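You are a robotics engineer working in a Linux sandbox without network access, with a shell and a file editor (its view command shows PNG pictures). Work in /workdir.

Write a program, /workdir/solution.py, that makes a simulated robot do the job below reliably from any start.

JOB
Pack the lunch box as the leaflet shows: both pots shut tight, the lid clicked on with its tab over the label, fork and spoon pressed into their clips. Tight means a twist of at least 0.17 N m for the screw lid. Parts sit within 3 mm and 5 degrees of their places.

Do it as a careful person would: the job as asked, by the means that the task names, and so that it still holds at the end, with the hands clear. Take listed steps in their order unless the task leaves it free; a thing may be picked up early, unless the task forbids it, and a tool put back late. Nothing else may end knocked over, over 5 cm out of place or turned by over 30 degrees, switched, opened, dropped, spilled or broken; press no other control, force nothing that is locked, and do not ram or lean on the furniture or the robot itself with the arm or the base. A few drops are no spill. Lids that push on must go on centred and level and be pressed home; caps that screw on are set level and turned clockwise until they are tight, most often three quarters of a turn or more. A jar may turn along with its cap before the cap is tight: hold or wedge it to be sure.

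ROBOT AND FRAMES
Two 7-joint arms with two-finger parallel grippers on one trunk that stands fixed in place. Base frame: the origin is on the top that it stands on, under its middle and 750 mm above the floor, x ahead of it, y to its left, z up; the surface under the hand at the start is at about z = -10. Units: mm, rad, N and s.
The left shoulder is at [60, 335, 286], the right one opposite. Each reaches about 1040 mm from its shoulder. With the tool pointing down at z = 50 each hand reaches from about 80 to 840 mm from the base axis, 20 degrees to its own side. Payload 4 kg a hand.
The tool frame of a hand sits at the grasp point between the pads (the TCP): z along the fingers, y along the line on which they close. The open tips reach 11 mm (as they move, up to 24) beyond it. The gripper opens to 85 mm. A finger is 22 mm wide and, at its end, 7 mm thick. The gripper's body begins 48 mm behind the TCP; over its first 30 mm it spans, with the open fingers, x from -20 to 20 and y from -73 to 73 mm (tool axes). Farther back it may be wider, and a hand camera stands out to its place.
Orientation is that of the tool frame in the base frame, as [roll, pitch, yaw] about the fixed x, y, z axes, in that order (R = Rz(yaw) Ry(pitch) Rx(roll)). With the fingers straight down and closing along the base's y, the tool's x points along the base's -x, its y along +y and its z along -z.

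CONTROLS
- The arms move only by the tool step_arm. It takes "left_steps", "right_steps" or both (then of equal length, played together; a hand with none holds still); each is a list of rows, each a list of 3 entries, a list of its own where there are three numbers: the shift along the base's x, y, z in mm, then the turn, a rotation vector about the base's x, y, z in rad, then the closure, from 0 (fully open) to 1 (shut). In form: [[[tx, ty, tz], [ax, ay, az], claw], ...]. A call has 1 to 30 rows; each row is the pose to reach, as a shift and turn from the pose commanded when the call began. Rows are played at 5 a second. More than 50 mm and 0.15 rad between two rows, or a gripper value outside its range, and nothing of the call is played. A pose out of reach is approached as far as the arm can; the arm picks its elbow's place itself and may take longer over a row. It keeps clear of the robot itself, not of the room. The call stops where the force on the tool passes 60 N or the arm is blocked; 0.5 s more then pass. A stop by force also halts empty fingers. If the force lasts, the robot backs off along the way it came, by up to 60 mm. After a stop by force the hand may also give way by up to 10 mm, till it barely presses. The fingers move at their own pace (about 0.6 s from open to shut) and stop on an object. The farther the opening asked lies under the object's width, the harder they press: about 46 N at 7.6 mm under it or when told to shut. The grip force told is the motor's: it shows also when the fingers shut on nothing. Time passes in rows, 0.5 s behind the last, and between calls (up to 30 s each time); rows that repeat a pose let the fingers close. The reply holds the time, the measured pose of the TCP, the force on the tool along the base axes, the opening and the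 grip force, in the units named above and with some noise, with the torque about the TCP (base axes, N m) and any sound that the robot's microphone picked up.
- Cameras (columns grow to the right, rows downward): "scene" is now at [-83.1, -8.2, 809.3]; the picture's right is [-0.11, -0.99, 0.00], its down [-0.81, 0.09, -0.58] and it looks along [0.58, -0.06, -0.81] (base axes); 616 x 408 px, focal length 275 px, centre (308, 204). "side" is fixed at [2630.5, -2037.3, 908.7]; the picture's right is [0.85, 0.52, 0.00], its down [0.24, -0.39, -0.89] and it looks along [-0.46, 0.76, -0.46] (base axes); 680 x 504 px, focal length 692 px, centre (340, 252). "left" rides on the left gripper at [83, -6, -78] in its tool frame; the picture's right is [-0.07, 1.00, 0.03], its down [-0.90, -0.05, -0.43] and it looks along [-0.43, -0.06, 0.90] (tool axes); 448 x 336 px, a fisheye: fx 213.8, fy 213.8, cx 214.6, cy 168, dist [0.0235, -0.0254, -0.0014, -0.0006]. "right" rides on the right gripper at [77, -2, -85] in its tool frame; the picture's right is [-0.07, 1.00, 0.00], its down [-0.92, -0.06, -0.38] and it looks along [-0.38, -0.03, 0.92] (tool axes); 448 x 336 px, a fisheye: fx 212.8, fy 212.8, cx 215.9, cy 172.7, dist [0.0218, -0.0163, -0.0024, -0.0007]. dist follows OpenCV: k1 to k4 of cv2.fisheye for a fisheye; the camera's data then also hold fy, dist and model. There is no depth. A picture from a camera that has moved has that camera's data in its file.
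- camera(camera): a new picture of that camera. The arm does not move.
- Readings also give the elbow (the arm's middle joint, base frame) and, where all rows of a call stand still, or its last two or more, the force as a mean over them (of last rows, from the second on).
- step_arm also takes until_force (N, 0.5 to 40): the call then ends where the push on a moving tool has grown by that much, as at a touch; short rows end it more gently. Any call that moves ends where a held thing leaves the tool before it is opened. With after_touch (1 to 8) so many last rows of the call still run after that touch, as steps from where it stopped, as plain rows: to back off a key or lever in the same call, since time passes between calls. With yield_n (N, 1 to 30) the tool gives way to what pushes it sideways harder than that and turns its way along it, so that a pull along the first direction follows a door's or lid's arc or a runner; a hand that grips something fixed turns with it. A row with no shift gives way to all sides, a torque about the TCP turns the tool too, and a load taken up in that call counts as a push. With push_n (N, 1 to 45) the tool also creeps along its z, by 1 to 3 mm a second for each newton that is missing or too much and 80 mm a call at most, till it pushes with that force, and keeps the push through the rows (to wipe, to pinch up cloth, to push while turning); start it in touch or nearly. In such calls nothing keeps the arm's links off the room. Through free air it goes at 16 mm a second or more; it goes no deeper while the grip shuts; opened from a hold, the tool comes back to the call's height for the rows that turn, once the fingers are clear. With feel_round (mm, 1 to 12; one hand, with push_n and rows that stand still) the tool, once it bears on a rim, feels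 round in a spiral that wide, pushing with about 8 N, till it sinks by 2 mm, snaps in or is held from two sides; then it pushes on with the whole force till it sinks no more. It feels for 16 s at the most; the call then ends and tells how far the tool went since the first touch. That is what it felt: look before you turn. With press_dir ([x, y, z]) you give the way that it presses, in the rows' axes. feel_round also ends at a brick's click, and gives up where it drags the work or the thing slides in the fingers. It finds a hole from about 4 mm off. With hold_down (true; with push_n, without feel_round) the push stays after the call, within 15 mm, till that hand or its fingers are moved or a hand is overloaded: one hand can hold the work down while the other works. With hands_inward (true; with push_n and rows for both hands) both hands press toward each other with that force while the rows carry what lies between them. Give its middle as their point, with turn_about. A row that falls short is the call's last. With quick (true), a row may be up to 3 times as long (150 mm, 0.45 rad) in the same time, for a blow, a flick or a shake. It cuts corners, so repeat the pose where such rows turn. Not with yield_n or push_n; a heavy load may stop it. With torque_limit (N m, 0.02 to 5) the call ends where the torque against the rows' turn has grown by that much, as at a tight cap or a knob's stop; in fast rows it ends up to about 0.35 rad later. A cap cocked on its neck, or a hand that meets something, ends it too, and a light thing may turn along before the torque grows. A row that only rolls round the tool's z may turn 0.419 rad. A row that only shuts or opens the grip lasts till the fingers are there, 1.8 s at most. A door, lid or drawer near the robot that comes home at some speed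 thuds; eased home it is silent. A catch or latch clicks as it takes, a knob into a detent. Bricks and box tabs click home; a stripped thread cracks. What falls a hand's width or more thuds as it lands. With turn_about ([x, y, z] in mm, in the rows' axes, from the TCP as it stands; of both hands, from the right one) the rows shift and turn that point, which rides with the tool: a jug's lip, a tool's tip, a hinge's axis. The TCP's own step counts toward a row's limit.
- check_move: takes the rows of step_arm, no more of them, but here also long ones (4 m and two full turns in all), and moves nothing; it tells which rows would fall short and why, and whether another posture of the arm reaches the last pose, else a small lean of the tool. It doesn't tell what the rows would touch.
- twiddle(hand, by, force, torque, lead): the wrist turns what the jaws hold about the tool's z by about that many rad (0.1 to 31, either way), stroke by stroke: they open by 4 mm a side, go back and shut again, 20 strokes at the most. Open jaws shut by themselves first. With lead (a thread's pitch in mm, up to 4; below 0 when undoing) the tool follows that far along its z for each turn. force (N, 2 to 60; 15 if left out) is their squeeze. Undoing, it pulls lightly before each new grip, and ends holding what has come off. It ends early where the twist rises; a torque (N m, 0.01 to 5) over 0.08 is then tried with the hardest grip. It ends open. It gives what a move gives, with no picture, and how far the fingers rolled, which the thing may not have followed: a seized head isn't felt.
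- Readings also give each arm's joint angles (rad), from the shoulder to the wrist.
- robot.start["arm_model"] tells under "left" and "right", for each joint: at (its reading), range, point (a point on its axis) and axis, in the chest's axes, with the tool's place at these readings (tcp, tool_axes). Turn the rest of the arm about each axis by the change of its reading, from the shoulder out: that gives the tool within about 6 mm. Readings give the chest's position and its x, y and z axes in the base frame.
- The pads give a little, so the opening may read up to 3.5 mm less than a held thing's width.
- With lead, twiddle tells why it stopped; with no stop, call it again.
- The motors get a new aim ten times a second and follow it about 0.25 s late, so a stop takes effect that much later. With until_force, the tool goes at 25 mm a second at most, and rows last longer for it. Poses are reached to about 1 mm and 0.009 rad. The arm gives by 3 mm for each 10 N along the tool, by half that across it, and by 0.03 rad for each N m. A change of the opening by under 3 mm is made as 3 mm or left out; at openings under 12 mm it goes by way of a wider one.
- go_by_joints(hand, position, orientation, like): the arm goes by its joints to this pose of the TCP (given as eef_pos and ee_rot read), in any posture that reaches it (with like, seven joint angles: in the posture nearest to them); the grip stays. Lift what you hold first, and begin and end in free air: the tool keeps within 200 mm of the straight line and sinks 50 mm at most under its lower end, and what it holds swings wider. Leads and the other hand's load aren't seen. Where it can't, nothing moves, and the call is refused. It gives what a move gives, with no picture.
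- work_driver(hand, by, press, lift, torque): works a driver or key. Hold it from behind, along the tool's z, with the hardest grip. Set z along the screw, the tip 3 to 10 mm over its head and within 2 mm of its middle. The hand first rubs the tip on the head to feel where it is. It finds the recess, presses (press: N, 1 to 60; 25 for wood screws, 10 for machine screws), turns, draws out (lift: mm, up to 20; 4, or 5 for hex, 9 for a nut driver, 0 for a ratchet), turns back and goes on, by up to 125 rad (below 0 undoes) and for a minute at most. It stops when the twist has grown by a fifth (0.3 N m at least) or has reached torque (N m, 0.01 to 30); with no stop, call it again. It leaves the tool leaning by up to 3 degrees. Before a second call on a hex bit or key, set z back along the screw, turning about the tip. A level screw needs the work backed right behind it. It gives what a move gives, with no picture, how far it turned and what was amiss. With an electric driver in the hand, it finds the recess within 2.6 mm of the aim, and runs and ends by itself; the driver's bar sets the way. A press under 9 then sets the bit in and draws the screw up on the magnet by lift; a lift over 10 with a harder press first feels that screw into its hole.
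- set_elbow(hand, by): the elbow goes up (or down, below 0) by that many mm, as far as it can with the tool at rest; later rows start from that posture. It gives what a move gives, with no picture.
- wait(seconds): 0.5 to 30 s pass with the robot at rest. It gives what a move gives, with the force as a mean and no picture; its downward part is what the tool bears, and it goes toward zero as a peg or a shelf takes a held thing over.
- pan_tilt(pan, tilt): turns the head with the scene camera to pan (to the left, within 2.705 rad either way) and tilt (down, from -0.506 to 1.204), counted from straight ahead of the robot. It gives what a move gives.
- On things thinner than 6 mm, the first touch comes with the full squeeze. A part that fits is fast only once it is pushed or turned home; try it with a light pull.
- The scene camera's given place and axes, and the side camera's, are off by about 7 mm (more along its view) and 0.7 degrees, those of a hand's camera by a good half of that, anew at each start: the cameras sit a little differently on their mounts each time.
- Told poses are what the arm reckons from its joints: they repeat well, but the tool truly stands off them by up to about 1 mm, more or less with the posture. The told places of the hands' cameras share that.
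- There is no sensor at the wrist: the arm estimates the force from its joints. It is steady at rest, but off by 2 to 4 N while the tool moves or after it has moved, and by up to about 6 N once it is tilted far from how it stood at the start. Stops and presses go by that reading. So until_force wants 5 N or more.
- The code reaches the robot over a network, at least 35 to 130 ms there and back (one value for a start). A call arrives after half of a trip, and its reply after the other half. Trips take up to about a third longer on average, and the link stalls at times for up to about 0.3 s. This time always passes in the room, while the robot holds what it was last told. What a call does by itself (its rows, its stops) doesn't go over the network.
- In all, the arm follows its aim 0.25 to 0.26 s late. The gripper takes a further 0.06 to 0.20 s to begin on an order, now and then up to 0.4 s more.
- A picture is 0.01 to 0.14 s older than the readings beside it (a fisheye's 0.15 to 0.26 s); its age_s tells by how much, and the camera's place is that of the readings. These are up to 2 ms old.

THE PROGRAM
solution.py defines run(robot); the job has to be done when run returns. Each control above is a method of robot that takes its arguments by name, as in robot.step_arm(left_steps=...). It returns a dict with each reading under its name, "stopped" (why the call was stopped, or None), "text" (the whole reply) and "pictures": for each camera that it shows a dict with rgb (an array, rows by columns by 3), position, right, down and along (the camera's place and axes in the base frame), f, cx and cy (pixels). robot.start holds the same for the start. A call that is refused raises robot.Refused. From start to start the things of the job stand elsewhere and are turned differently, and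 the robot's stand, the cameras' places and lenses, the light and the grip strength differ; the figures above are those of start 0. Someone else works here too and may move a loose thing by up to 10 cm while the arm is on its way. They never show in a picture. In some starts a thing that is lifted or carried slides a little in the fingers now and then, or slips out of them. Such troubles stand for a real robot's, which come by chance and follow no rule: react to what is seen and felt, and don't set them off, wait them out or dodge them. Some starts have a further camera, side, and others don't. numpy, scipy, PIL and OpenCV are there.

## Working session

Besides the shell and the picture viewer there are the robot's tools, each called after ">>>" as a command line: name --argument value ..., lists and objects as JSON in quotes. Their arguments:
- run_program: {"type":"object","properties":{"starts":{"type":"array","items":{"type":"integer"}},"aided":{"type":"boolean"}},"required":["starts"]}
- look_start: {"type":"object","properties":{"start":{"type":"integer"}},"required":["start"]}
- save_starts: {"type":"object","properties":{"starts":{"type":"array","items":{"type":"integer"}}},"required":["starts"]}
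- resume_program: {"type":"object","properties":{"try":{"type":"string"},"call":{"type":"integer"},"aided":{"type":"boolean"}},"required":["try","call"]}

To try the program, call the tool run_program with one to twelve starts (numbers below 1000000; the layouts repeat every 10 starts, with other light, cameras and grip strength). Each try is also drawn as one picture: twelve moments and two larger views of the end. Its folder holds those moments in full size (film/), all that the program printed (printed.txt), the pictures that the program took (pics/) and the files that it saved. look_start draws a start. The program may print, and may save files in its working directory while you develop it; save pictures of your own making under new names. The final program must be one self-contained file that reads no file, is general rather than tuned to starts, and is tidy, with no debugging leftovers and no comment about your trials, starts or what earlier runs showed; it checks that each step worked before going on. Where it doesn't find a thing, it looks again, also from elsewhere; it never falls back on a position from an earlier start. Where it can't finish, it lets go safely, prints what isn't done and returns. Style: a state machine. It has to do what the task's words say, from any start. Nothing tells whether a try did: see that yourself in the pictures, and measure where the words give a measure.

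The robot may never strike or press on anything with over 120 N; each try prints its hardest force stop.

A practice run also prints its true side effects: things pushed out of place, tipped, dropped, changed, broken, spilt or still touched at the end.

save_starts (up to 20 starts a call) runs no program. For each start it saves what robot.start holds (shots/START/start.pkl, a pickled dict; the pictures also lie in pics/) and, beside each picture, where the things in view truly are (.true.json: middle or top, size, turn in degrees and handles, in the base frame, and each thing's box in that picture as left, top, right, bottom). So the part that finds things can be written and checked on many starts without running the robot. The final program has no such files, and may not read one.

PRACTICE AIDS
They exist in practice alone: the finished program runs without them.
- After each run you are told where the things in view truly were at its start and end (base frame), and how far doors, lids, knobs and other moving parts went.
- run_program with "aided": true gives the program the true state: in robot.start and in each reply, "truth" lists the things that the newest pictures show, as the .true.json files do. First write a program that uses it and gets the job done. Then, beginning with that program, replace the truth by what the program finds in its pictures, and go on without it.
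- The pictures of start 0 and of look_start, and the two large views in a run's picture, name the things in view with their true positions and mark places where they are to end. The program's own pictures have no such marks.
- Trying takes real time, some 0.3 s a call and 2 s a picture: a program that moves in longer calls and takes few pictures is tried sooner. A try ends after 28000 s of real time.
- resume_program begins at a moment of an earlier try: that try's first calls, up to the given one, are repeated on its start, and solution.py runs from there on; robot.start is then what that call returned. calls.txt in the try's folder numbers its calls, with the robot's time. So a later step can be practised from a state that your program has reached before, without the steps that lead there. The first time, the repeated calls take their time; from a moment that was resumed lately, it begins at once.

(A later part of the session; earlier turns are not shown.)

```bash
cd /workdir && cat src/f_bench.py
```

```text
# ---------------------------------------------------------------------------
# What is known of the board and the things on it
# ---------------------------------------------------------------------------

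class Relief:
    """The heights of the obstacles about a place, each widened by several margins."""

    CELL, SIZE = 0.5, 640
    MARGINS = {0: 6.0, 1: 2.0, 3: 2.0, 6: 0.7, 10: 0.2}  # with the cost of each mm by which one is entered

    def __init__(self, middle, ground, bodies):
        self.middle = middle[:2]
        heights = np.full((self.SIZE, self.SIZE), ground + 1.5, np.float32)
        for corners in sorted(bodies, key=lambda corners: corners[:, 2].max()):
            cv2.fillConvexPoly(heights, cv2.convexHull(self.cells(corners)), corners[:, 2].max())
        self.layers = np.dstack([
            cv2.dilate(heights, cv2.getStructuringElement(cv2.MORPH_ELLIPSE, (int(2 * m / self.CELL) + 1,) * 2))
            for m in self.MARGINS])

    def cells(self, points):
        return np.int32(np.round((points[:, :2] - self.middle) / self.CELL + self.SIZE / 2))

    def overlaps(self, T, gaps):
        """For each margin, how much higher the hand would have to be at these openings."""
        points = apply(T, np.vstack([skin(round(gap)) for gap in gaps]))
        columns, rows = self.cells(points).clip(0, self.SIZE - 1).T
        return (self.layers[rows, columns] - points[:, 2:]).max(0).clip(0)

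    def crowding(self, T, gaps):
        return self.overlaps(T, gaps).clip(0, 30) @ list(self.MARGINS.values())


class Bench:
    SEEN = 0.42  # the least merit of a fit at which a thing counts as seen

    def __init__(self):
        self.parts = leaflet()
        self.lid = next(part for part in self.parts if part.kind == "box lid")
        self.box, self.scale = None, 1.0
        self.rear = None  # the leaflet leans back from behind this y of the box's first place
        self.first_place = None

    @property
    def ground(self):
        return self.box[2, 3]

    @property
    def cruise(self):
        """The height of the TCP at which an empty hand clears everything."""
        return self.ground + 112

    @property
    def skyline(self):
        """The height of the highest thing on the board."""
        return self.ground + (72 if self.lid.packed else RIM) * self.scale

    def beside(self, left, height):
        """A place over the box's long axis, so far to the robot's left."""
        return apply(self.box, (left * np.sign(self.box[1, 0]), 0, height))

    def bodies(self, kind, T):
        return [(colour, apply(T, corners * self.scale)) for colour, corners in SHAPES[kind]]

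    def solids(self, kind, T):
        return [corners for _, corners in self.bodies(kind, T)]

    def rider(self, part):
        """The part that sits on this one, if any."""
        return next((other for other in self.parts if other.packed and other.base is part), None)

    def goal(self, part):
        base = self.box if part.base is None else part.base.pose
        return base @ level(part.place * self.scale, part.yaw)

    def error(self, part):
        """The step from where the part is to the nearest of its goals that look alike."""
        goal, period = self.goal(part), part.how.period
        turn = wrap(yaw_of(goal) - yaw_of(part.pose), period) if period else 0
        return np.r_[(goal - part.pose)[:2, 3], 0, 0, 0, turn]

    def is_off(self, part):
        """Whether a packed part is worth correcting; less so once that has been tried."""
        if "lid" in part.kind or "divider" in part.kind or (self.lid.packed and part.base is not self.lid):
            return False
        error = self.error(part) + (self.error(part.base) if part.kind == "quiche" else 0)
        allowed = min((1.5 if part.how.drag else 2.2) + 0.35 * part.corrections + 0.4 * bool(self.rider(part)), 3)
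        return norm(error[:2]) > allowed or abs(np.degrees(error[5])) > 1.6 * allowed

    def in_sight(self, part):
        rider = self.rider(part)
        covered = part.base is not self.lid if self.lid.packed else rider and rider.fastening
        return part.packed and not covered

    def forget(self, part):
        part.pose, part.packed, part.fast = None, False, False

    def move_box(self, box):
        for part in self.parts:
            if part.packed:
                part.pose = box @ inverse(self.box) @ part.pose
        self.box = box

    def move_part(self, part, T):
        """A lid takes along what it sits on."""
        if part.packed and part is self.lid:
            self.move_box(T @ inverse(part.pose) @ self.box)
        elif part.packed and "lid" in part.kind:
            part.base.pose = level(np.r_[T[:2, 3], part.base.pose[2, 3]])
        part.pose = T

    def lies_on(self, kind, T, place):
        outline = cv2.convexHull(np.float32(np.vstack(self.solids(kind, T))[:, :2]))
        return cv2.pointPolygonTest(outline, (float(place[0]), float(place[1])), True) > -3

    def over_box(self, T):
        return self.lies_on("box", self.box, T[:3, 3])

    def walls(self):
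        """The walls of the box as (pose, corners); y is across each."""
        walls = []
        for k, (half, out) in enumerate(((BOX_X, BOX_Y), (BOX_Y, BOX_X)) * 2):
            T = self.box @ level((0, 0, 0), k * PI / 2) @ pose((0, out * self.scale, 0))
            walls.append((T, apply(T, block((-half, half), (-WALL, 0), (0, RIM)) * self.scale)))
        return walls

    def screens(self, view, T):
        """The walls and dividers that stand between the camera and a part."""
        dividers = [(part.pose, self.solids(part.kind, part.pose)[0])
                    for part in self.parts if part.packed and "divider" in part.kind]
        between = []
        for wall, corners in self.walls() + dividers:
            eye, part = apply(inverse(wall), [view.eye, T[:3, 3]])[:, 1]
            if eye * part < 0 and abs(part) > 8 and T[2, 3] < corners[:, 2].max() - 15:
                between.append(corners)
        return between

    def relief(self, T, without):
        """What a hand may meet near T, apart from one part and what that sits on."""
        bodies = [corners for _, corners in self.walls()]
        bodies += [apply(self.first_place, block((-260, 260), (self.rear + z / 2, self.rear + 200), (z + 20,)))
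                   for z in range(0, 260, 20)]
        for part in self.parts:
            if part.pose is not None and part is not without and part is not without.base:
                bodies += self.solids(part.kind, part.pose)
        return Relief(T[:3, 3], self.ground, bodies)

    def mark_leaflet(self):
        corners = np.vstack([c for part in self.parts for c in self.solids(part.kind, part.pose)])
        self.first_place, self.rear = self.box, apply(inverse(self.box), corners)[:, 1].max() + 12

    # Measuring

    def refine(self, kind, T, views, hidden=()):
        """The merit and the pose of a thing that lies near T."""
        turn = 0.08 if HANDLING[kind].period else 0
        lift, pitch = (3, 0.05) if kind in ("fork", "spoon") and not self.over_box(T) else (0, 0)
        fit = Fit(lambda x, view: self.bodies(kind, T @ pose(x[:3], x[3:])), np.zeros(6),
                  (5, 5, lift, 0, pitch, turn), views, (8, 4, 2, 2),
                  lambda view: list(hidden) + (self.screens(view, T) if kind != "box" else []))
        return fit.merit, T @ pose(fit.x[:3], fit.x[3:])

    def guesses(self, kind, views, frame, spans, count):
        return search(self.bodies(kind, np.eye(4)), HANDLING[kind].period, views, frame, spans, count)

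    def candidates(self, kind, views, frame, spans, count, hidden=()):
        """The (rank, pose) at which the thing may lie, within the spans along a level frame."""
        found = []
        for score, T in self.guesses(kind, views, frame, spans, count):
            steep = sorted(views, key=lambda view: -view.sight(T[:3, 3]))[:4]
            for turn in (0, PI / 2) if kind == "ice pack" else (0,):
                if score > 0.12:
                    merit, fitted = self.refine(kind, T @ level((0, 0, 0), turn), steep, hidden)
                    found += [(merit + score, fitted)] * int(merit > self.SEEN)
        return sorted(found, key=first_item, reverse=True)

    def find_near(self, kind, T, views, span, hidden=()):
        """The pose of a thing within the span about T, turned as little as may be; or None."""
        period = HANDLING[kind].period
        for _, found in self.candidates(kind, views, level(T[:3, 3], yaw_of(T)), (span, span), 2, hidden):
            turn = yaw_of(found) - yaw_of(T)
            return found @ level((0, 0, 0), (wrap(turn, period) if period else 0) - turn)
        return None

    def track(self, kind, T, views, span, hidden=()):
        """The pose of a thing that should still lie at T, or else within the span; or None."""
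        merit, found = self.refine(kind, T, views, hidden)
        return found if merit > 0.6 else self.find_near(kind, T, views, span, hidden)

    def track_box(self, views, hidden=()):
        kind, T = ("box lid", self.lid.pose) if self.lid.packed else ("box", self.box)
        found = self.track(kind, T, views, 120, hidden)
        if found is None:
            raise Trouble("the box is not where it was")
        self.move_box(found @ inverse(T) @ self.box)

    def track_part(self, part, views, hidden=()):
        """Measures a packed part anew; tells whether it is there."""
        rider = self.rider(part)
        hidden = list(hidden) + (self.solids(rider.kind, rider.pose) if rider else [])
        found = part.pose if part is self.lid else self.track(part.kind, part.pose, views, 15, hidden)
        if found is not None:
            self.move_part(part, found)
        return found is not None

    def in_hand(self, kind, held, first, now):
        """The pose of a part in the tool frame, from how it has slid between two views; None if it is gone."""
        fits = [Fit(lambda x, view: self.bodies(kind, view.tcp @ pose(x[:3], x[3:]) @ held), np.zeros(6),
                    (3, 1, 3, 0, 0.05, 0.01), [view], (12, 6, 3, 2, 2)) for view in (first, now)]
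        if fits[1].merit < 0.25:
            return None
        slide = fits[1].x - fits[0].x
        return held if norm(slide[:3]) < 3 else pose(slide[:3], slide[3:]) @ held

    def take_stock(self, views):
        """Gives each part that has no place the best candidate that is not something else."""
        kinds = sorted({part.kind for part in self.parts if part.pose is None})
        found = [(rank, kind, T) for kind in kinds for rank, T in self.candidates(
            kind, views, raised(self.box, 6 * (kind in ("fork", "spoon"))), (470, 260),
            3 if HANDLING[kind].period else 7)]
        for _, kind, T in sorted(found, key=first_item, reverse=True):
            part = next((part for part in self.parts if part.kind == kind and part.pose is None), None)
            taken = self.over_box(T) or any(self.lies_on(other.kind, other.pose, T[:3, 3])
                                            for other in self.parts if other.pose is not None)
            if part and not taken:
                part.pose = T
```

```bash
cd /workdir && cat src/g_packer.py src/z_run.py exp/log.py
```

```text
# ---------------------------------------------------------------------------
# The state machine. Each state is the method of its name and gives the next state.
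# ---------------------------------------------------------------------------

class State(Enum):
    FIND_BOX = auto()
    CALIBRATE = auto()
    FIND_LABEL = auto()
    TAKE_STOCK = auto()
    CHOOSE = auto()
    LOCATE = auto()
    GRASP = auto()
    CARRY = auto()
    SEAT = auto()
    RELEASE = auto()
    CHECK = auto()
    NUDGE = auto()
    SNAP = auto()
    SCREW = auto()
    TIGHTEN = auto()
    RECOVER = auto()
    FINISH = auto()
    END = auto()


class Packer:
    MOST_TROUBLES = 25
    MOST_TRIES = 14  # of grasps, nudges and strokes on one part
    TWIST = 0.2  # N m that the screw lid has to withstand

    def __init__(self, robot):
        self.link, self.bench = Link(robot), Bench()
        self.hands = [Hand(self.link, side) for side in ("left", "right")]
        self.hand, self.part = self.hands[0], None  # those at work
        self.held = None  # the pose of the part in the tool frame
        self.taken_at = None  # the pose of the TCP at which it is or was grasped
        self.troubles = self.looks = self.misses = 0
        self.ready = False

    def run(self):
        state = State.FIND_BOX
        while state is not State.END:
            try:
                state = getattr(self, state.name.lower())()
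            except Trouble as trouble:
                print(f"{state.name}: {trouble}")
                self.troubles += 1
                state = State.RECOVER if self.troubles < self.MOST_TROUBLES else State.FINISH

    # Helpers

    def use(self, hand):
        for other in self.hands:
            if other is not hand:
                other.park()
        self.hand = hand
        return hand

    def use_nearest(self, place):
        """The hand at work, unless the other one reaches the place clearly better."""
        def cost(hand):
            return hand.effort(hand_pose(place, hand.bearing(place))) - 1.5 * (hand is self.hand)
        return self.use(min(self.hands, key=cost))

    def look_from(self, T):
        self.hand.travel(T, self.bench.cruise, Hand.OPEN)
        return self.hand.look()

    def openings(self):
        """The openings at which the fingers come down round the part, hold it and let it go."""
        how = self.part.how
        return np.array([how.width + 14, how.held, how.loose]) * self.bench.scale

    def best_target(self, hand, hold, relief):
        """The cost and the pose of the TCP for setting the part down; hold is the TCP in its frame."""
        goal, period = self.bench.goal(self.part), self.part.how.period
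        first = 0 if period else yaw_of(self.bench.box) - yaw_of(goal @ hold)
        poses = [goal @ level((0, 0, 0), first + turn) @ hold for turn in np.arange(0, 6.2, period or PI / 12)]
        return min(((hand.effort(T) + relief.crowding(T, self.openings()[1:]), T) for T in poses), key=first_item)

    def plan_grasp(self):
        """The hand, and its pose in the part's frame, with most room at both ends of the way."""
        part, bench, how = self.part, self.bench, self.part.how
        here, there = bench.relief(part.pose, part), bench.relief(bench.goal(part), part)
        wide, held, loose = self.openings()
        first = 0 if how.period else yaw_of(bench.box) - yaw_of(part.pose)
        apart = PI / 2 if part.kind == "ice pack" else PI if how.period else PI / 12
        options = []
        for hand, x, turn in product(self.hands, how.offsets, np.arange(0, 6.2, apart)):
            hold = hand_pose((x * bench.scale, 0, how.tips * bench.scale + tip_reach(held)), first + turn)
            T = part.pose @ hold
            cost = hand.effort(T) + here.crowding(T, (held, loose)) + here.crowding(T, (wide,)) / 2 + abs(x) / 2
            options.append((cost + self.best_target(hand, hold, there)[0] - (hand is self.hand), hand, hold))
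        return min(options, key=first_item)[1:]

    def touch_top(self):
        """Sets the finger tips on the middle of a packed part; gives the TCP's pose for that."""
        part, bench = self.part, self.bench
        relief, spread = bench.relief(part.pose, part), part.how.spread
        top = np.array([0, 0, part.how.top * bench.scale + tip_reach(spread)])
        hand = self.use(min(self.hands, key=lambda hand: abs(hand.spare_reach(hand_pose(part.pose[:3, 3], 0)) - 250)))
        if part.fastening == "screw" and not part.fast:
            start = hand.above(part.pose[:3, 3] + top, 2.2)
        else:
            start = min((hand_pose(part.pose[:3, 3] + top, yaw_of(bench.box) + k * PI / 4) for k in range(8)),
                        key=lambda T: hand.effort(T) + relief.crowding(T, (spread,)))
        hand.travel(at_height(start, bench.cruise) @ pose((-40, 0, 0)), bench.cruise, spread)
        views = [hand.look()]
        bench.track_box(views)
        if not bench.track_part(part, views):
            raise Trouble(f"the {part.kind} is not where it was put")
        start[:2, 3] = part.pose[:2, 3]
        hand.go(at_height(start, bench.cruise), raised(start, 14), pace=20)
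        hand.settle(raised(start, 14))
        if not hand.lower(raised(start, -14), 2.5, 6):
            raise Trouble(f"the fingers did not meet the {part.kind}")
        return start

    def excess(self):
        """How much too high the part under the finger tips stands."""
        part, bench = self.part, self.bench
        return self.hand.tcp[2, 3] - tip_reach(self.hand.gap) - part.how.top * bench.scale - bench.goal(part)[2, 3]

    # Getting to know the place

    def find_box(self):
        bench, area = self.bench, (level((480, 0, 3)), (380, 600))
        for hand in self.hands:
            hand.lift_elbow()
            hand.park()
        for pan in np.roll([0.0, 0.45, -0.45], self.troubles):
            self.link.call("pan_tilt", pan=float(pan), tilt=0.92)
            views = [View(self.link.call("camera", camera="scene")["pictures"]["scene"])]
            lid = bench.guesses("box lid", views, *area, 1)[0][1]
            for score, T in bench.guesses("box", views, *area, 4):
                if score > 0.45 and not bench.lies_on("box", T, lid[:3, 3]):
                    bench.box = T
                    return State.CALIBRATE
        raise Trouble("the box is not in sight")

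    def calibrate(self):
        """Fits the box, the scale of the set and each camera's seat on its hand to views all round."""
        bench, fits = self.bench, []
        for hand in self.hands:
            self.use(hand)
            turns = hand.sign * np.array([-2.3, -0.8, 0.8, 2.3])
            views = [self.look_from(hand.above(bench.beside(hand.sign * 110, 230), turn)) for turn in turns[1::-1]]
            box = bench.guesses("box", views, bench.box, (120, 120), 1)[0][1]
            views += [self.look_from(hand.above(apply(box, (0, 0, 120)), turn)) for turn in turns]
            box, _ = hand.calibrate(box, views)
            poses = [box @ hand_pose((0, 0, 74), yaw) @ pose((10, 0, 0)) for yaw in (PI / 2, -PI / 2)]
            fits.append(hand.calibrate(box, views, self.look_from(min(poses, key=hand.effort))))
            hand.balance_white(views)
            bench.box = fits[-1][0]
        bench.box = at_height(bench.box, np.mean([box[2, 3] for box, _ in fits]))
        bench.scale = np.mean([scale for _, scale in fits])
        return State.FIND_LABEL

    def find_label(self):
        bench = self.bench
        sides = [bench.box, bench.box @ level((0, 0, 0), PI)]
        for box in sorted(sides, key=lambda box: box[:3, 1] @ box[:3, 3]):
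            T = box @ hand_pose((0, -100, 140), -PI / 2)
            view = self.look_from(self.use_nearest(T[:3, 3]).within_reach(T))
            wall = np.array([[(x, -BOX_Y, z) for z in (22, 25, 28)] for x in (-70, -15, 0, 15, 70)])
            teal = sample(view.mask("teal"), view.project(apply(box, wall * bench.scale))).mean(1)
            if teal[1:4].mean() < teal[::4].mean() - 0.3:
                bench.box, self.ready = box, True
                return State.TAKE_STOCK
        raise Trouble("the box's label is not in sight")

    def take_stock(self):
        """Finds the parts that have no known place; after a look in vain, all loose ones anew."""
        bench, views = self.bench, []
        for part in bench.parts:
            if self.looks and not part.packed:
                part.pose = None
        for hand in sorted(self.hands, key=lambda hand: hand is not self.hand):
            place = bench.beside(hand.sign * (190, 250, 110)[self.looks % 3], (225, 260)[self.looks % 2])
            self.use(hand)
            turns = np.array([2.3, 0.8, -0.8, -2.3]) * (1 if hand.winding(hand.tcp) > 0 else -1)
            views += [self.look_from(hand.above(place, turn)) for turn in turns]
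        bench.track_box(views)
        bench.take_stock(views)
        missing = [part.kind for part in bench.parts if part.pose is None]
        self.looks = self.looks + 1 if missing else 0
        if missing:
            print("Not in sight:", ", ".join(missing))
            return State.TAKE_STOCK if self.looks < 5 else State.FINISH
        if bench.rear is None:
            bench.mark_leaflet()
        return State.CHOOSE

    def choose(self):
        """Goes on with the first step of the leaflet that is not as it should be."""
        bench = self.bench
        if any(part.pose is None for part in bench.parts):
            return State.TAKE_STOCK
        for part in bench.parts:
            if not part.packed:
                state = State.LOCATE
            elif bench.is_off(part):
                part.corrections += 1
                part = bench.rider(part) or part
                state = State.NUDGE if part.how.drag else State.LOCATE
            elif part.fastening and not part.fast:
                state = State.SCREW if part.fastening == "screw" else State.SNAP
            else:
                continue
            self.part, self.misses = part, 0
            part.tries += 1
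            return state if part.tries <= self.MOST_TRIES else State.FINISH
        return State.FINISH

    # Moving a part

    def locate(self):
        part, bench = self.part, self.bench
        for _ in range(3):
            hand, hold = self.plan_grasp()
            self.use(hand)
            over = at_height(level((part.pose @ hold)[:3, 3], yaw_of(part.pose @ hold)), bench.cruise) @ pose(turn=(PI, 0, 0))
            aside = min((over @ pose((0, y, 0)) for y in (45, -45)), key=lambda T: norm((T - bench.box)[:2, 3]))
            views = [self.look_from(hand.within_reach(aside)), self.look_from(over)]
            before, found = part.pose, bench.find_near(part.kind, part.pose, views, 30)
            if found is None:
                bench.forget(part)
                bench.take_stock(views[1:])
                return State.CHOOSE
            bench.move_part(part, found)
            if norm(difference(before, found) * LEVERS) < 8:
                self.taken_at = found @ hold
                return State.GRASP
        raise Trouble(f"the {part.kind} does not lie still")

    def grasp(self):
        part, bench, hand = self.part, self.bench, self.hand
        (wide, held, loose), relief = self.openings(), bench.relief(part.pose, part)
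        wide = loose if relief.overlaps(self.taken_at, (wide,))[1] else wide
        hold = inverse(part.pose) @ raised(self.taken_at, min(relief.overlaps(self.taken_at, (held,))[0], 3))
        top = max(corners[:, 2].max() for corners in bench.solids(part.kind, part.pose))
        ready = at_height(part.pose @ hold, max(top + 12, bench.ground + 42) + tip_reach(wide))
        hand.go(ready, gap=wide, pace=15)
        hand.settle(ready)
        if hand.lower(part.pose @ hold, 4, 6):
            raise Trouble(f"the fingers met something on their way down to the {part.kind}")
        merit, found = bench.refine(part.kind, part.pose, [hand.look()])
        if merit < Bench.SEEN or norm((found - part.pose)[:2, 3]) > 4:
            hand.go(ready, pace=15)
            return State.CHOOSE
        hand.settle(part.pose @ hold)
        hand.set_gap(part.how.shut * bench.scale)
        self.taken_at, self.held = hand.tcp, inverse(hand.tcp) @ part.pose
        self.held = centred(self.held, part.how.period)
        part.packed = part.fast = False
        if hand.gap > held + 5:
            raise Trouble(f"the fingers do not close on the {part.kind} as they should")
        self.grip_view = hand.look()
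        return State.CARRY

    def carry(self):
        """Brings the part over its place, seeing on the way how it and its base now stand."""
        part, bench, hand = self.part, self.bench, self.hand
        relief = bench.relief(bench.goal(part), part)
        height = bench.skyline + 10 + hand.tcp[2, 3] - (hand.tcp @ self.held)[2, 3]
        over = at_height(self.best_target(hand, inverse(self.held), relief)[1], height)
        if part is bench.lid:
            lookout = pose(bench.box[:3, :3] @ (0, -120, 70)) @ over
        else:
            lookout = raised(over, 10) @ pose((-40 * (part.base is not None), 0, 0))
        hand.go(at_height(hand.tcp, height), pace=14)
        hand.go(hand.within_reach(lookout), pace=30)
        view = hand.look()
        self.held = bench.in_hand(part.kind, self.held, self.grip_view, view)
        self.grip_view = view
        if self.held is None:
            bench.forget(part)
            raise Trouble(f"the {part.kind} has slipped from the fingers")
        hidden = bench.solids(part.kind, view.tcp @ self.held)
        bench.track_box([view], hidden)
        if part.base not in (None, bench.lid) and not bench.track_part(part.base, [view], hidden):
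            raise Trouble(f"the {part.base.kind} is not where it was put")
        self.target = self.best_target(hand, inverse(self.held), bench.relief(bench.goal(part), part))[1]
        hand.go(at_height(self.target, height), pace=25)
        return State.SEAT

    def seat(self):
        part, bench, hand, target = self.part, self.bench, self.hand, self.target
        hand.settle(at_height(target, hand.tcp[2, 3] - 4))
        if part.how.push:
            near = raised(target, part.how.entry + 3)
            if near[2, 3] < hand.tcp[2, 3] - 6 and not hand.lower(near):
                hand.settle(near)
            part.snaps = self.link.snaps
            hand.lower(raised(target, -5), 2.5, 6)
            hand.press(part.how.push, target[2, 3] - 3)
        else:
            fall = bench.relief(target, part).overlaps(target, self.openings()[1:])[0]
            target = raised(target, 1.04 * fall + 0.8)
            if not hand.lower(raised(target, 5), 4, 6):
                hand.settle(raised(target, 5))
                hand.lower(target, 1.5, 6)
        excess = hand.tcp[2, 3] - target[2, 3]
        if excess < part.proud + 2.5:
            return State.RELEASE
        hand.ease_off(8)
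        self.misses += 1
        if self.misses > 2:
            raise Trouble(f"the {part.kind} stops {excess:.0f} mm over its place")
        return State.CARRY

    def release(self):
        part, hand = self.part, self.hand
        part.pose, part.packed = hand.tcp @ self.held, True
        height = part.pose[2, 3] if part.fastening else self.bench.goal(part)[2, 3]
        part.pose = level(np.r_[part.pose[:2, 3], height], yaw_of(part.pose))
        hand.ease_off()
        self.let_go()
        return State.CHECK

    def let_go(self):
        hand = self.hand
        hand.set_gap(self.openings()[2])
        self.held = None
        hand.go(raised(hand.tcp, 25), pace=6)
        hand.go(at_height(hand.tcp, max(hand.tcp[2, 3], self.bench.cruise)), pace=15)

    def check(self):
        """Measures all that is packed against the box."""
        bench = self.bench
        place = bench.beside(0, 118)
        hand = self.use_nearest(place)
        turn = wrap(yaw_of(bench.box) - hand.bearing(place) - PI / 2, PI).clip(-0.9, 0.9)
        turns = sorted((turn + PI / 2, turn - PI / 2), key=lambda turn: abs(turn - hand.winding(hand.tcp)))
        views = [self.look_from(hand.above(place, turn)) for turn in turns]
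        bench.track_box(views)
        for part in bench.parts:
            if bench.in_sight(part) and not bench.track_part(part, views):
                print(f"The {part.kind} is not at its place.")
                bench.forget(part)
        return State.CHOOSE

    # Work with the finger tips

    def nudge(self):
        """Drags the part to its place."""
        start = self.touch_top()
        hand, part = self.hand, self.part
        hand.press(8, start[2, 3] - 8)
        step = self.bench.error(part.base if part.fastening else part)
        hand.line(step, max(norm(step[:3]), 20 * abs(step[5])) + 1)
        hand.ease_off(12)
        return State.CHECK

    def snap(self):
        part, bench = self.part, self.bench
        start = self.touch_top()
        if self.link.snaps == part.snaps:
            self.hand.press(54, start[2, 3] - 14)
        excess = self.excess()
        self.hand.ease_off(12)
        if self.link.snaps == part.snaps or excess > 2:
            raise Trouble(f"the {part.kind} has not snapped in and stands {excess:.1f} mm high")
        part.fast, part.pose = True, at_height(part.pose, bench.goal(part)[2, 3])
        return State.CHECK

    def screw(self):
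        """Runs the lid down its thread, stroke by stroke, and keeps the pot in its place."""
        part, bench, turn = self.part, self.bench, 4.2
        for _ in range(7):
            start = self.touch_top()
            hand = self.hand
            hand.press(13, start[2, 3] - 14)
            before, feed = self.excess(), PITCH * turn / (2 * PI)
            hand.line(bench.error(part.base) - (0, 0, feed, 0, 0, turn), 30, push_n=13)
            after = self.excess()
            hand.ease_off(12)
            part.pose = at_height(part.pose, bench.goal(part)[2, 3] + max(after, 0))
            if before - after < 0.5 * feed and after < 1.8:
                return State.TIGHTEN
        raise Trouble(f"the screw lid still stands {after:.1f} mm high")

    def tighten(self):
        """A hard push holds the pot on the floor of the box while the lid is turned. Then the lid
        has to withstand the twist, twice."""
        part, turn = self.part, np.array([0, 0, 0, 0, 0, -1.0])
        start = self.touch_top()
        hand, proofs = self.hand, 0
        for stroke in range(5):
            hand.press(51, start[2, 3] - 8)
            if stroke == 0:
                hand.line(1.2 * turn, 12)
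            else:
                proofs += "torque" in hand.line(0.4 * turn, 10, torque_limit=self.TWIST)
            hand.ease_off(4)
            if proofs == 2:
                part.fast, part.pose = True, at_height(part.pose, self.bench.goal(part)[2, 3])
                return State.CHECK
            hand.lower(raised(hand.tcp, -15), 2, 6)
        raise Trouble("the screw lid does not take the twist")

    # Trouble and the end

    def put_back(self):
        hand, bench = self.hand, self.bench
        if hand.strain.any():
            hand.ease_off(4)
        if self.held is not None:
            hand.travel(raised(self.taken_at, 12), bench.cruise + 20, pace=20)
            hand.settle(raised(self.taken_at, 12))
            hand.lower(raised(self.taken_at, 0.5), 2, 6)
            self.let_go()

    def recover(self):
        if not self.ready:
            return State.FIND_BOX
        self.put_back()
        for part in self.bench.parts:
            if not part.packed:
                part.pose = None
        return State.TAKE_STOCK

    def finish(self):
        for step in (self.put_back, self.hand.park, *(hand.park for hand in self.hands)):
            try:
                step()
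            except Trouble as trouble:
                print(trouble)
        left = [part.kind for part in self.bench.parts
                if not part.packed or (part.fastening and not part.fast) or self.bench.is_off(part)]
        print("Not done: " + ", ".join(left) if left else "The lunch box is packed.")
        return State.END


def run(robot):
    Packer(robot).run()


import pickle, zlib, time as _time, traceback
np.set_printoptions(precision=2,suppress=True,linewidth=200)
NAME={'mini quiche':'quiche','lunch box lid':'box lid','lunch fork':'fork','lunch spoon':'spoon'}
LOG=[];CALLS=[];TRACE=[];P=[None];LAST=[None]
def note(*a): TRACE.append('%4d %6.1f '%(len(CALLS),P[0].link.readings['time'])+' '.join(str(x) for x in a))
_print=print
def print(*a): _print('[%d]'%len(CALLS),*a);note('>>>',*a)
_call=Link.call
def call(self,control,**a):
    r=_call(self,control,**a);R=self.readings;pk=P[0];s=pk.hand.side
    if control=='step_arm': s='left' if 'left_steps' in a else 'right'
    if control=='camera' and a['camera']!='scene': s=a['camera']
    h=[h for h in pk.hands if h.side==s][0]
    extra=[l for l in r.get('text','').split('\n') if not l.startswith(('left','right','time','chest','head','stopped'))] if control!='camera' else []
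    CALLS.append(dict(control=control,side=s,t=R['time'],tcp=h.tcp,F=h.read('ft_force'),T=h.read('wrist_torque'),gap=h.gap,ff=h.read('finger_force'),q=h.read('joint angles'),stopped=r.get('stopped'),extra=extra,opts={k:v for k,v in a.items() if 'steps' not in k},last=a.get(s+'_steps',[None])[-1],n=len(a.get(s+'_steps',[]))))
    if (r.get('stopped') and 'until' not in str(a.keys())) or any('heard' in e for e in extra): note('   !',(r.get('stopped') or '')[:110],' '.join(extra)[:120])
    if control=='camera' and a['camera']!='scene':
        pic=dict(r['pictures'][s]);pic['rgb']=None;b=pk.bench
        LAST[0]=r.get('truth')
        LOG.append(dict(n=len(CALLS),side=s,pic=pic,truth=r.get('truth'),gap=h.gap,tcp=h.tcp,M=h.mount_error,bal=h.balance,box=b.box,scale=b.scale,held=pk.held,state=pk.state,part=b.parts.index(pk.part) if pk.part else None,parts=[(p.pose,p.packed,p.fast) for p in b.parts]))
    return r
Link.call=call
def truepose(t,sc):
    k=NAME.get(t['name'],t['name'])
    T=level(t['centre'],np.radians(t['yaw']))
    V=np.vstack([c for _,c in SHAPES[k]]);mid=(V.min(0)+V.max(0))/2
    if k=='box lid': mid[1]=-4.3
    return T@pose(-mid*sc)
def versus(kind,T,frame):
    c=[t for t in LAST[0] or [] if NAME.get(t['name'],t['name'])==kind]
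    if not c or T is None: return ''
    t=min(c,key=lambda t:norm(T[:3,3]-t['centre']));Q=truepose(t,P[0].bench.scale);per=HANDLING[kind].period
    return 'true-est %s yaw %.1f tilt %s'%((frame[:3,:3].T@(Q-T)[:3,3]).round(1),np.degrees(wrap(yaw_of(Q)-yaw_of(T),per)) if per else 0,t.get('tilt'))
_fit=Fit.__init__;FITS=[]
def fit(self,*a,**k): _fit(self,*a,**k);FITS.append((self.merit,self.x))
Fit.__init__=fit
_ih=Bench.in_hand
def in_hand(self,kind,held,first,now):
    n=len(FITS);r=_ih(self,kind,held,first,now);note('   in hand',*['%.2f %s'%(m,(x*(1,1,1,57,57,57)).round(1)) for m,x in FITS[n:]],versus(kind,now.tcp@held,now.tcp),'gap',P[0].hand.gap);return r
Bench.in_hand=in_hand
_ex=Packer.excess
def excess(self): r=_ex(self);note('   excess %.2f push %.1f'%(r,self.hand.push),self.hand.read('wrist_torque'));return r
Packer.excess=excess
def wrapstate(name):
    f=getattr(Packer,name)
    def g(self):
        self.state=name;n=len(FITS);r=f(self);b=self.bench;p=self.part;h=self.hand
        m='m '+' '.join('%d'%(100*m) for m,_ in FITS[n:n+13]) if len(FITS)>n else ''
        if name=='choose': note('==',r.name,p and p.kind)
        elif name=='calibrate': note(name,m,b.box[:3,3],b.scale,[(difference(np.eye(4),h.mount_error)*LEVERS,h.balance) for h in self.hands])
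        elif name=='check': note(name,h.side,m,' '.join('%s%s'%(q.kind[:3],(b.box[:3,:3].T@b.error(q)[:3])[:2].round(1)) +('%.1f'%np.degrees(b.error(q)[5]) if q.how.period else '') for q in b.parts if q.packed and (q is p or q is p.base or norm(b.error(q)[:2])>1.2)),versus(p.kind,p.pose,b.box))
        elif name in('locate','grasp'): note(name,h.side,m,versus(p.kind,p.pose,h.tcp),'gap',h.gap,h.read('finger_force'),'w %.1f'%h.winding(h.tcp))
        elif name=='seat': note(name,'->',r.name,'d',difference(self.target,h.tcp)[:3],'push %.1f'%h.push,'w %.1f'%h.winding(h.tcp),'yaw %.0f'%np.degrees(wrap(yaw_of(h.tcp)-yaw_of(b.box))))
        elif name=='take_stock': note(name,[(q.kind,versus(q.kind,q.pose,b.box)) for q in b.parts if q is p])
        elif name!='release': note(name,h.side,m)
        return r
    setattr(Packer,name,g)
for st in State:
    if st is not State.END: wrapstate(st.name.lower())
def run(robot):
    P[0]=pk=Packer(robot);pk.state=''
    try: pk.run()
    except Exception: print(traceback.format_exc())
    finally:
        pickle.dump(dict(log=LOG,calls=CALLS,start=robot.start.get('truth')),open('log.pkl','wb'));open('trace.txt','w').write('\n'.join(TRACE)+'\n')
```

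```bash
cd /workdir && cut -c1-230 runs/016_start3/trace.txt
```

```text
   7   15.9 find_box left 
  37   68.5 calibrate m 92 92 94 94 [470.51 -60.74   2.16] 1.0568758986544065 [(array([ 4.1 ,  1.4 ,  1.64,  0.5 ,  0.06, -0.38]), array([1.  , 1.01, 1.  ])), (array([ 0.77, -0.91,  0.6 , -0.25,  0.28,  0.57]), array([0.93, 1.01, 
  40   71.7 find_label right 
  57  103.7 take_stock []
  57  103.7 == LOCATE long divider
  61  120.6 locate left m 94 8 true-est [-0.5 -0.1 -0.8] yaw 0.2 tilt 0 gap 85.3 0.1 w -0.6
  69  128.1 grasp left m 99 true-est [ 0.5 -0.  -0.8] yaw 0.2 tilt 0 gap 2.8 39.8 w -0.6
  72  132.0    in hand 0.97 [ 0.3  0.1  1.1  0.  -1.4 -0.1] 0.99 [-0.3  0.6  0.5  0.   0.5 -0.2] true-est [-0.2  0.6 -0.4] yaw 0.1 tilt 0 gap 2.8
  73  133.2 carry left m 97 98 99
  77  141.4 seat -> RELEASE d [ 0.27  0.31 -0.12] push 9.0 w -0.8 yaw -180
  86  154.2 check left m 82 98 lon[ 0.4 -0. ]-0.1 true-est [ 0.9 -0.1  0.7] yaw -0.1 tilt 0
  86  154.2 == LOCATE short divider
  92  163.6 locate right m 98 0 true-est [ 1.3 -0.  -0.8] yaw 0.6 tilt 0 gap 85.3 0.1 w -1.5
 100  171.2 grasp right m 98 true-est [ 1.   0.9 -0.8] yaw -0.4 tilt 0 gap 2.8 39.5 w -1.5
 103  176.0    in hand 0.96 [ 1.   0.1 -0.6  0.   0.1  0.3] 0.93 [ 0.9 -0.6 -0.5  0.  -0.4  0.3] true-est [ 1.  -0.7 -0.3] yaw -0.2 tilt 0 gap 2.8
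 104  177.2 carry right m 96 92 79
 109  186.2 seat -> RELEASE d [-0.24  0.22  0.09] push 8.7 w -0.4 yaw -90
 118  200.3 check right m 95 90 86 sho[0.2 1.8]0.1 true-est [0.7 1.9 0.7] yaw 0.1 tilt 0
 118  200.3 == LOCATE short divider
 124  209.7 locate left m 60 0 true-est [ 0.2 -0.1 -0.8] yaw -0.6 tilt 0 gap 84.8 0.0 w -0.6
 132  217.3 grasp left m 95 true-est [ 0.2 -0.1 -0.8] yaw -0.6 tilt 0 gap 2.8 39.5 w -0.6
 135  222.0    in hand 0.98 [ 0.6  0.5  2.9  0.  -2.3 -0.2] 0.94 [-0.6  0.3  1.1  0.  -0.8 -0.2] true-est [ 0.2  0.6 -0.1] yaw -0.1 tilt 0 gap 2.8
 136  223.2 carry left m 98 93 68
 143  230.2 seat -> CARRY d [-0.83  1.04 57.78] push 0.6 w 0.8 yaw -90
 146  232.5    in hand 0.94 [-0.6  0.3  1.1  0.  -0.8 -0.2] 0.93 [-0.1  0.2  0.7  0.  -1.2 -0.3] true-est [ 0.1 -0.4  0.2] yaw -0.2 tilt 0 gap 2.8
 147  233.7 carry left m 93 93 89
 153  243.3 seat -> RELEASE d [ 0.18 -0.32 -0.12] push 9.4 w 0.8 yaw -90
 162  259.0 check left m 90 98 84 88 sho[0.1 2.6]-0.1 sho[0. 3.]0.1 true-est [0.3 2.5 0.7] yaw -0.4 tilt 0
 162  259.0 == LOCATE raisin pot
 166  264.8 locate left m 72 true-est [ 0.9  0.4 -0.5] yaw 0.0 tilt 0 gap 84.8 0.1 w 0.1
 177  275.0 grasp left m 57 true-est [ 0.9  0.4 -0.5] yaw 0.0 tilt 0 gap 42.8 42.5 w 0.1
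 180  280.9    in hand 0.73 [-1.8  0.6  1.4  0.   1.4  0. ] 0.87 [-1.1 -0.1  0.8  0.   0.9 -0. ] true-est [ 0.5 -0.7 -0.9] yaw 0.0 tilt 1 gap 42.4
 181  282.1 carry left m 72 86 75
 188  290.7 seat -> RELEASE d [0.2  1.74 0.58] push 0.1 w 1.6 yaw -45
 197  304.1 check left m 61 92 85 90 81 lon[-1.4  0.7]-0.3 sho[-0.2  3.1]-0.2 sho[-0.1  4.2]0.1 rai[-2.   0.3] true-est [ 0.4 -0.2  0.5] yaw 0.0 tilt 0
 197  304.1 == NUDGE raisin pot
 210  323.6 nudge right m 96 95
 216  334.0 check right m 89 99 85 86 84 sho[0.7 2.6]0.0 sho[0.3 3.3]0.2 rai[1.3 0.1] true-est [ 0.9 -0.3  0.5] yaw 0.0 tilt 0
 216  334.0 == LOCATE dip pot
 222  344.2 locate left m 93 true-est [ 0.6 -0.5 -0.5] yaw 0.0 tilt 0 gap 85.3 0.0 w -0.1
 230  351.6 grasp left m 59 true-est [ 1.   1.4 -0.5] yaw 0.0 tilt 0 gap 40.7 25.3 w -0.1
 233  357.2    in hand 0.64 [-0.1 -0.2  1.3  0.  -0.5 -0. ] 0.97 [-1.   0.1  1.8  0.   0.3 -0. ] true-est [ 1.5 -0.5 -1.4] yaw 0.0 tilt 0 gap 40.7
 234  360.6 carry left m 64 97 77
 241  370.5 seat -> RELEASE d [-0.26 -0.01  0.28] push 1.0 w 1.7 yaw -45
 250  383.6 check left m 92 98 80 89 94 84 sho[0.1 2.5]-0.0 sho[-0.3  3.4]0.3 dip[-0.2  0.8] true-est [ 0.9 -0.3  0.5] yaw 0.0 tilt 0
 250  383.6 == LOCATE screw lid
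 254  388.3 locate left m 98 true-est [ 1.   0.2 -1.2] yaw 0.0 tilt 0 gap 85.3 0.1 w -0.7
 259  394.4 grasp left m 93 true-est [ 1.   0.2 -1.2] yaw 0.0 tilt 0 gap 50.8 44.4 w -0.7
 262  398.9    in hand 0.64 [-8.3  0.5  3.7  0.   5.7  0. ] 1.00 [ 0.5  0.3 -1.1  0.  -0.2  0. ] true-est [ 0.6 -0.4 -0.8] yaw 0.0 tilt 0 gap 50.8
 263  400.4 carry left m 64 100 98 90
 275  412.8 seat -> CARRY d [-0.29  1.18 16.45] push -6.7 w 0.1 yaw -135
 278  415.4    in hand 1.01 [-7.6  0.5  4.7  0.   4.6  0. ] 0.92 [-11.6  -0.    8.3   0.   18.4  -0. ] true-est [-6.  -0.   3.2] yaw 0.0 tilt 22 gap 50.4
 279  417.2 carry left m 101 91 94 77
 288  425.8 seat -> RELEASE d [ 0.25 -0.11  8.18] push 6.8 w 0.1 yaw -135
 297  438.8 check left m 86 97 79 70 93 71 lon[1.6 0.3]-0.2 sho[0.9 3.7]-0.2 rai[-2.8 -3. ] scr[0. 0.] true-est [-0.9 -0.5 -2.7] yaw 0.0 tilt 17
 297  438.8 == NUDGE screw lid
 310  461.0 nudge right m 97 100
 315  469.9 check right m 82 98 78 74 96 88 sho[2.  1.2]-0.1 rai[ 0.3 -0.5] dip[1.5 0.8] scr[0. 0.] true-est [ 1.  -0.9 -2.7] yaw 0.0 tilt 11
 315  469.9 == NUDGE dip pot
 326  486.8 nudge right m 99 98
 332  496.0 check right m 81 99 84 86 98 87 sho[1. 2.]0.2 sho[0.4 3.8]0.2 dip[ 1.8 -1.1] true-est [-0.5 -0.7  0.5] yaw 0.0 tilt 0
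 332  496.0 == NUDGE dip pot
 343  511.7 nudge right m 99 95
 349  520.9 check right m 82 99 83 88 98 90 sho[0.9 1.7]-0.0 sho[0.4 3.5]0.3 dip[ 1.8 -1. ] true-est [-0.3 -0.3  0.5] yaw 0.0 tilt 0
 349  520.9 == SCREW screw lid
 362  540.2    excess 0.41 push 13.2 [-0.12  0.2  -0.02]
 363  547.2    excess 0.24 push 13.6 [0.05 0.28 0.11]
 364  548.8 screw right m 100 100
 380  575.4    ! stopped in row 7 (right hand): the held thing left the tool; the commanded pose is now the measured one 
 389  586.1    ! stopped in row 2 (right hand): the torque grew by the amount asked; the commanded pose is now the measured one 
 398  597.2    ! stopped in row 2 (right hand): the torque grew by the amount asked; the commanded pose is now the measured one 
 399  598.8 tighten right m 98 100
 405  608.0 check right m 95 98 86 86 98 92 sho[0.6 2.4]0.0 sho[0.2 3.9]0.2 rai[ 1.5 -0.2] dip[ 1.5 -0.9] scr[0. 0.] true-est [0.4 0.2 0.5] yaw 0.0 tilt 0
 405  608.0 == LOCATE snap lid
 411  618.7 locate left m 75 true-est [ 1.1  0.6 -1.3] yaw 0.0 tilt 0 gap 85.3 0.0 w 0.1
 416  625.0 grasp left m 87 true-est [ 1.1  0.6 -1.3] yaw 0.0 tilt 0 gap 50.4 45.1 w 0.1
 419  630.1    in hand 0.86 [ 1.4  0.7 -1.   0.  -0.8  0. ] 1.00 [ 2.3  0.5 -1.9  0.  -0.2 -0. ] true-est [ 1.   0.5 -0.6] yaw 0.0 tilt 0 gap 50.4
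 420  631.5 carry left m 85 100 95 100
 428  640.5    ! stopped in row 7 (left hand): the force on the tool changed by as much as was asked; the commanded pose now li heard: snap
 430  642.7 seat -> RELEASE d [0.29 0.11 0.61] push 12.0 w 0.2 yaw -135
 439  656.6 check left m 93 97 83 87 94 91 sho[-0.   2.9]-0.1 sho[-0.1  3.3]0.1 dip[ 1.8 -0.4] sna[0. 0.] true-est [-0.2 -0.4  1.2] yaw 0.0 tilt 0
 439  656.6 == SNAP snap lid
 448  671.9    excess 1.12 push 1.4 [ 0.07  0.19 -0.01]
 449  673.2 snap right m 97 97
 455  682.4 check right m 93 97 89 89 88 85 sho[0.4 2.8]0.1 sho[-0.1  3.5]0.3 rai[ 1.2 -0.1] dip[ 2.3 -1.3] sna[0. 0.] true-est [ 0.1 -1.1  1.8] yaw 0.0 tilt 0
 455  682.4 == NUDGE snap lid
 462  695.1 nudge right m 98 95
 468  704.3 check right m 80 99 84 88 90 81 sho[1.9 2.4]-0.1 sho[0.8 2.5]0.1 rai[2.7 0.1] dip[ 2.2 -0.3] sna[0. 0.] true-est [-0.  -0.8  1.8] yaw 0.0 tilt 0
 468  704.3 == NUDGE screw lid
 479  720.4 nudge right m 92 91
 485  729.5 check right m 89 91 82 85 93 86 sho[0.8 2.9]0.3 rai[1.  0.6] scr[0. 0.] true-est [ 1.3 -0.3  0.5] yaw 0.0 tilt 0
 485  729.5 == LOCATE baking cup
 491  739.1 locate left m 88 true-est [ 0.7 -0.1 -0.7] yaw 0.0 tilt 0 gap 85.3 0.1 w 0.1
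 502  749.9 grasp left m 65 true-est [-0.3  0.1 -2.7] yaw 0.0 tilt 0 gap 36.8 3.3 w 0.1
 505  754.6    in hand 0.38 [-3.7 -0.5  4.9  0.   3.  -0. ] 0.48 [-1.9 -0.5  4.3  0.   2.8  0. ] true-est [-0.4 -0.4 -0.4] yaw 0.0 tilt 1 gap 36.0
 506  757.8 carry left m 38 48 86
 512  765.6 seat -> RELEASE d [ 0.5  -0.67  0.78] push 0.9 w -1.6 yaw 135
 521  779.2 check left m 77 94 82 82 81 83 97 sho[-1.1  1.7]-0.1 sho[-0.3  3.6]0.3 rai[-1.5  0.6] dip[-1.2  0.3] bak[-1. -1.] true-est [0.1 0.4 0.7] yaw 0.0 tilt 0
 521  779.2 == LOCATE baking cup
 525  786.0 locate left m 93 true-est [-0.1 -0.6 -0.7] yaw 0.0 tilt 0 gap 85.3 0.0 w -0.3
 535  796.9    ! stopped in row 1 (left hand): the held thing left the tool; the commanded pose is now the measured one 
 536  796.9 grasp left m 76 true-est [ 2.7 -0.5 -2.7] yaw 0.0 tilt 0 gap 38.8 2.3 w -0.3
 539  801.2    in hand 0.50 [-2.7 -2.6  5.7  0.   3.7 -0. ] 0.47 [-2.7 -2.6  6.   0.   4.1 -0. ] true-est [ 2.6  0.1 -1.3] yaw 0.0 tilt 0 gap 37.9
 540  802.4 carry left m 50 46 99
 547  811.1 seat -> RELEASE d [-0.   -0.08  2.88] push 0.8 w 0.1 yaw -135
 556  824.4 check left m 88 97 77 83 93 84 99 98 sho[-0.3  3. ]-0.4 sho[0.2 2.4]-0.2 bak[3.2 1.8] true-est [0.6 0.1 0.7] yaw 0.0 tilt 0
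 556  824.4 == NUDGE baking cup
 568  844.8 nudge right m 80 97
 574  855.5 check right m 94 97 73 82 84 71 99 100 sho[0.  3.2]0.1 bak[2.8 1.8] true-est [-0.2 -0.4  0.7] yaw 0.0 tilt 0
 574  855.5 == NUDGE baking cup
 584  870.2 nudge right m 98 100
 590  880.9 check right m 97 98 76 81 85 68 98 99 sho[0.  2.4]-0.0 sho[-0.   3.5]0.3 bak[2.7 1.7] true-est [-0.4  0.3  0.7] yaw 0.0 tilt 0
 590  880.9 == NUDGE baking cup
 601  896.6 nudge right m 98 100
 607  907.3 check right m 94 96 74 79 87 81 99 94 sho[0.1 1.4]0.1 sho[-0.3  3.6]0.4 bak[2.4 1.6] true-est [-1.1  0.1  0.7] yaw 0.0 tilt 0
 607  907.3 == NUDGE baking cup
 617  922.0 nudge right m 98 100
 623  932.7 check right m 96 98 76 82 92 84 97 97 sho[0.1 1.9]-0.0 sho[-0.3  3.4]0.1 bak[2.4 1.7] true-est [-0.4 -0.2  0.7] yaw 0.0 tilt 0
 623  932.7 == NUDGE baking cup
 633  948.0 nudge right m 99 100
 639  958.9 check right m 95 97 80 83 86 73 97 93 sho[0.1 2.6]0.1 sho[-0.1  3.6]0.3 bak[2.4 1.5] true-est [-0.1 -0.2  0.7] yaw 0.0 tilt 0
 639  958.9 == LOCATE quiche
 643  964.4 locate right m 87 true-est [-0.1  0.5 -0.5] yaw 0.0 tilt 0 gap 84.8 0.1 w 0.1
 650  971.6 grasp right m 0 true-est [-63.   22.2  -0.7] yaw 0.0 tilt 0 gap 64.8 0.0 w 0.1
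 650  971.6 == LOCATE quiche
 655  977.4 locate right m 52 91 95 0 0 0 3 true-est [-0.1  0.9 -0.5] yaw 0.0 tilt 0 gap 84.8 0.1 w 0.1
 655  977.4 == LOCATE quiche
 659  982.9 locate right m 92 true-est [-0.4  0.8 -0.5] yaw 0.0 tilt 0 gap 84.8 0.1 w -0.1
 669  993.4    ! stopped in row 1 (right hand): the held thing left the tool; the commanded pose is now the measured one 
 670  993.4 grasp right m 82 true-est [ 0.3  0.2 -1.5] yaw 0.0 tilt 0 gap 45.6 2.3 w -0.1
 673  998.8    in hand 0.68 [-0.6  0.9 -0.8  0.   0.8 -0. ] 0.79 [-2.5 -0.4  0.9  0.   0.9 -0. ] true-est [-0.  -0.3 -0.7] yaw 0.0 tilt 0 gap 45.6
 674 1001.0 carry right m 67 79 96 100
 682 1010.2 seat -> RELEASE d [-0.32  0.23  1.3 ] push 1.5 w -1.3 yaw -135
 691 1024.2 check right m 93 98 80 77 85 79 84 98 77 sho[-0.1  2.3]0.0 sho[-0.2  3.5]0.4 bak[-0.3 -0.8] bak[2.3 1.6] qui[-0.5  0.7] true-est [-0.1  1.   1.9] yaw 0.0 tilt 0
 691 1024.2 == LOCATE quiche
 695 1029.3 locate right m 87 true-est [ 0.3  0.3 -0.5] yaw 0.0 tilt 0 gap 84.8 0.2 w -0.4
 703 1036.9 grasp right m 84 true-est [-0.6 -0.2 -0.5] yaw 0.0 tilt 0 gap 44.8 5.3 w -0.4
 706 1041.3    in hand 0.69 [-3.2 -0.4  2.6  0.   0.3  0. ] 0.73 [-2.6 -0.5  2.5  0.   0.3  0. ] true-est [-0.1 -0.7 -0.1] yaw 0.0 tilt 2 gap 44.8
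 707 1042.8 carry right m 68 73 99 100
 715 1051.8 seat -> RELEASE d [ 0.02 -0.63  6.1 ] push 0.0 w 0.2 yaw -45
 724 1064.7 check right m 91 98 75 79 92 87 84 67 72 81 sho[-0.   1.6]-0.1 sho[-0.2  3.3]0.1 bak[2.2 1.8] qui[ 0.8 -0.9] true-est [ 0.  -0.6  1.9] yaw 0.0 tilt 0
 724 1064.7 == LOCATE quiche
 728 1071.7 locate right m 83 true-est [ 1.5  0.5 -1.9] yaw 0.0 tilt 0 gap 84.8 0.0 w 0.2
 737 1080.3 grasp right m 59 true-est [ 0.1  0.4 -1.9] yaw 0.0 tilt 0 gap 44.4 6.5 w 0.2
 740 1086.2    in hand 0.92 [-3.8  0.   3.2  0.  -1.2 -0. ] 0.73 [-3.1 -0.3  1.4  0.   0.4  0. ] true-est [-0.3  0.4 -1.8] yaw 0.0 tilt 0 gap 44.4
 742 1092.4 carry right m 92 73 100 100
 750 1101.6 seat -> RELEASE d [-0.05 -0.25  6.4 ] push 0.9 w 1.8 yaw 45
 759 1114.5 check right m 92 97 77 77 97 87 86 84 72 76 sho[-0.3  3.6]-0.1 bak[2.3 1.9] qui[-0.8 -1.4] true-est [ 0.5 -0.5  1.9] yaw 0.0 tilt 0
 759 1114.5 == LOCATE quiche
 763 1121.7 locate right m 88 true-est [ 1.5  0.5 -1.9] yaw 0.0 tilt 0 gap 85.3 0.0 w 0.2
 773 1132.0    ! stopped in row 1 (right hand): the held thing left the tool; the commanded pose is now the measured one 
 774 1132.0 grasp right m 66 true-est [ 0.8 -0.3 -1.9] yaw 0.0 tilt 0 gap 45.6 2.6 w 0.2
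 777 1137.2    in hand 0.83 [-2.  -0.1  2.7  0.  -2.2  0. ] 0.83 [-1.4 -0.5  0.6  0.   0.7  0. ] true-est [ 0.8 -0.2 -1.6] yaw 0.0 tilt 0 gap 45.6
 778 1140.6 carry right m 83 83 95 100
 784 1148.4 seat -> RELEASE d [-0.34 -0.11  1.6 ] push 0.6 w 0.2 yaw -45
 793 1161.5 check right m 91 99 77 74 96 88 82 76 78 82 sho[0.4 1.5]-0.1 bak[1.5 1. ] qui[-0.5 -0.5] true-est [ 0.6 -0.8  1.9] yaw 0.0 tilt 0
 793 1161.5 == LOCATE ice pack
 799 1171.1 locate left m 96 56 true-est [ 0.4  0.  -0.8] yaw -0.5 tilt 0 gap 85.3 0.2 w 1.2
 810 1181.4 grasp left m 93 true-est [ 0.4  0.  -0.8] yaw -0.5 tilt 0 gap 53.6 43.3 w 1.2
 812 1187.4    ! stopped in row 17 (left hand): the held thing left the tool; the commanded pose is now the measured one 
 814 1188.6    in hand 0.97 [-0.4  0.5 -0.   0.  -0.  -0.3] 0.10 [-0.8  0.9 -0.2  0.  -1.   0.1] true-est [-32.1 -18.2  19.8] yaw 25.9 tilt 0 gap 47.2
 814 1188.6 >>> CARRY: the ice pack has slipped from the fingers
 814 1188.6 recover left 
 831 1218.7 >>> Not in sight: ice pack
 831 1218.7 take_stock [('ice pack', '')]
 849 1258.5 >>> Not in sight: ice pack
 849 1258.5 take_stock [('ice pack', '')]
 867 1298.3 >>> Not in sight: ice pack
 867 1298.3 take_stock [('ice pack', '')]
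 885 1338.1 >>> Not in sight: ice pack
 885 1338.1 take_stock [('ice pack', '')]
 903 1378.4 >>> Not in sight: ice pack
 903 1378.4 take_stock [('ice pack', '')]
 904 1391.9 >>> Not done: ice pack, clementine, box lid, fork, spoon
 904 1391.9 finish right 
```

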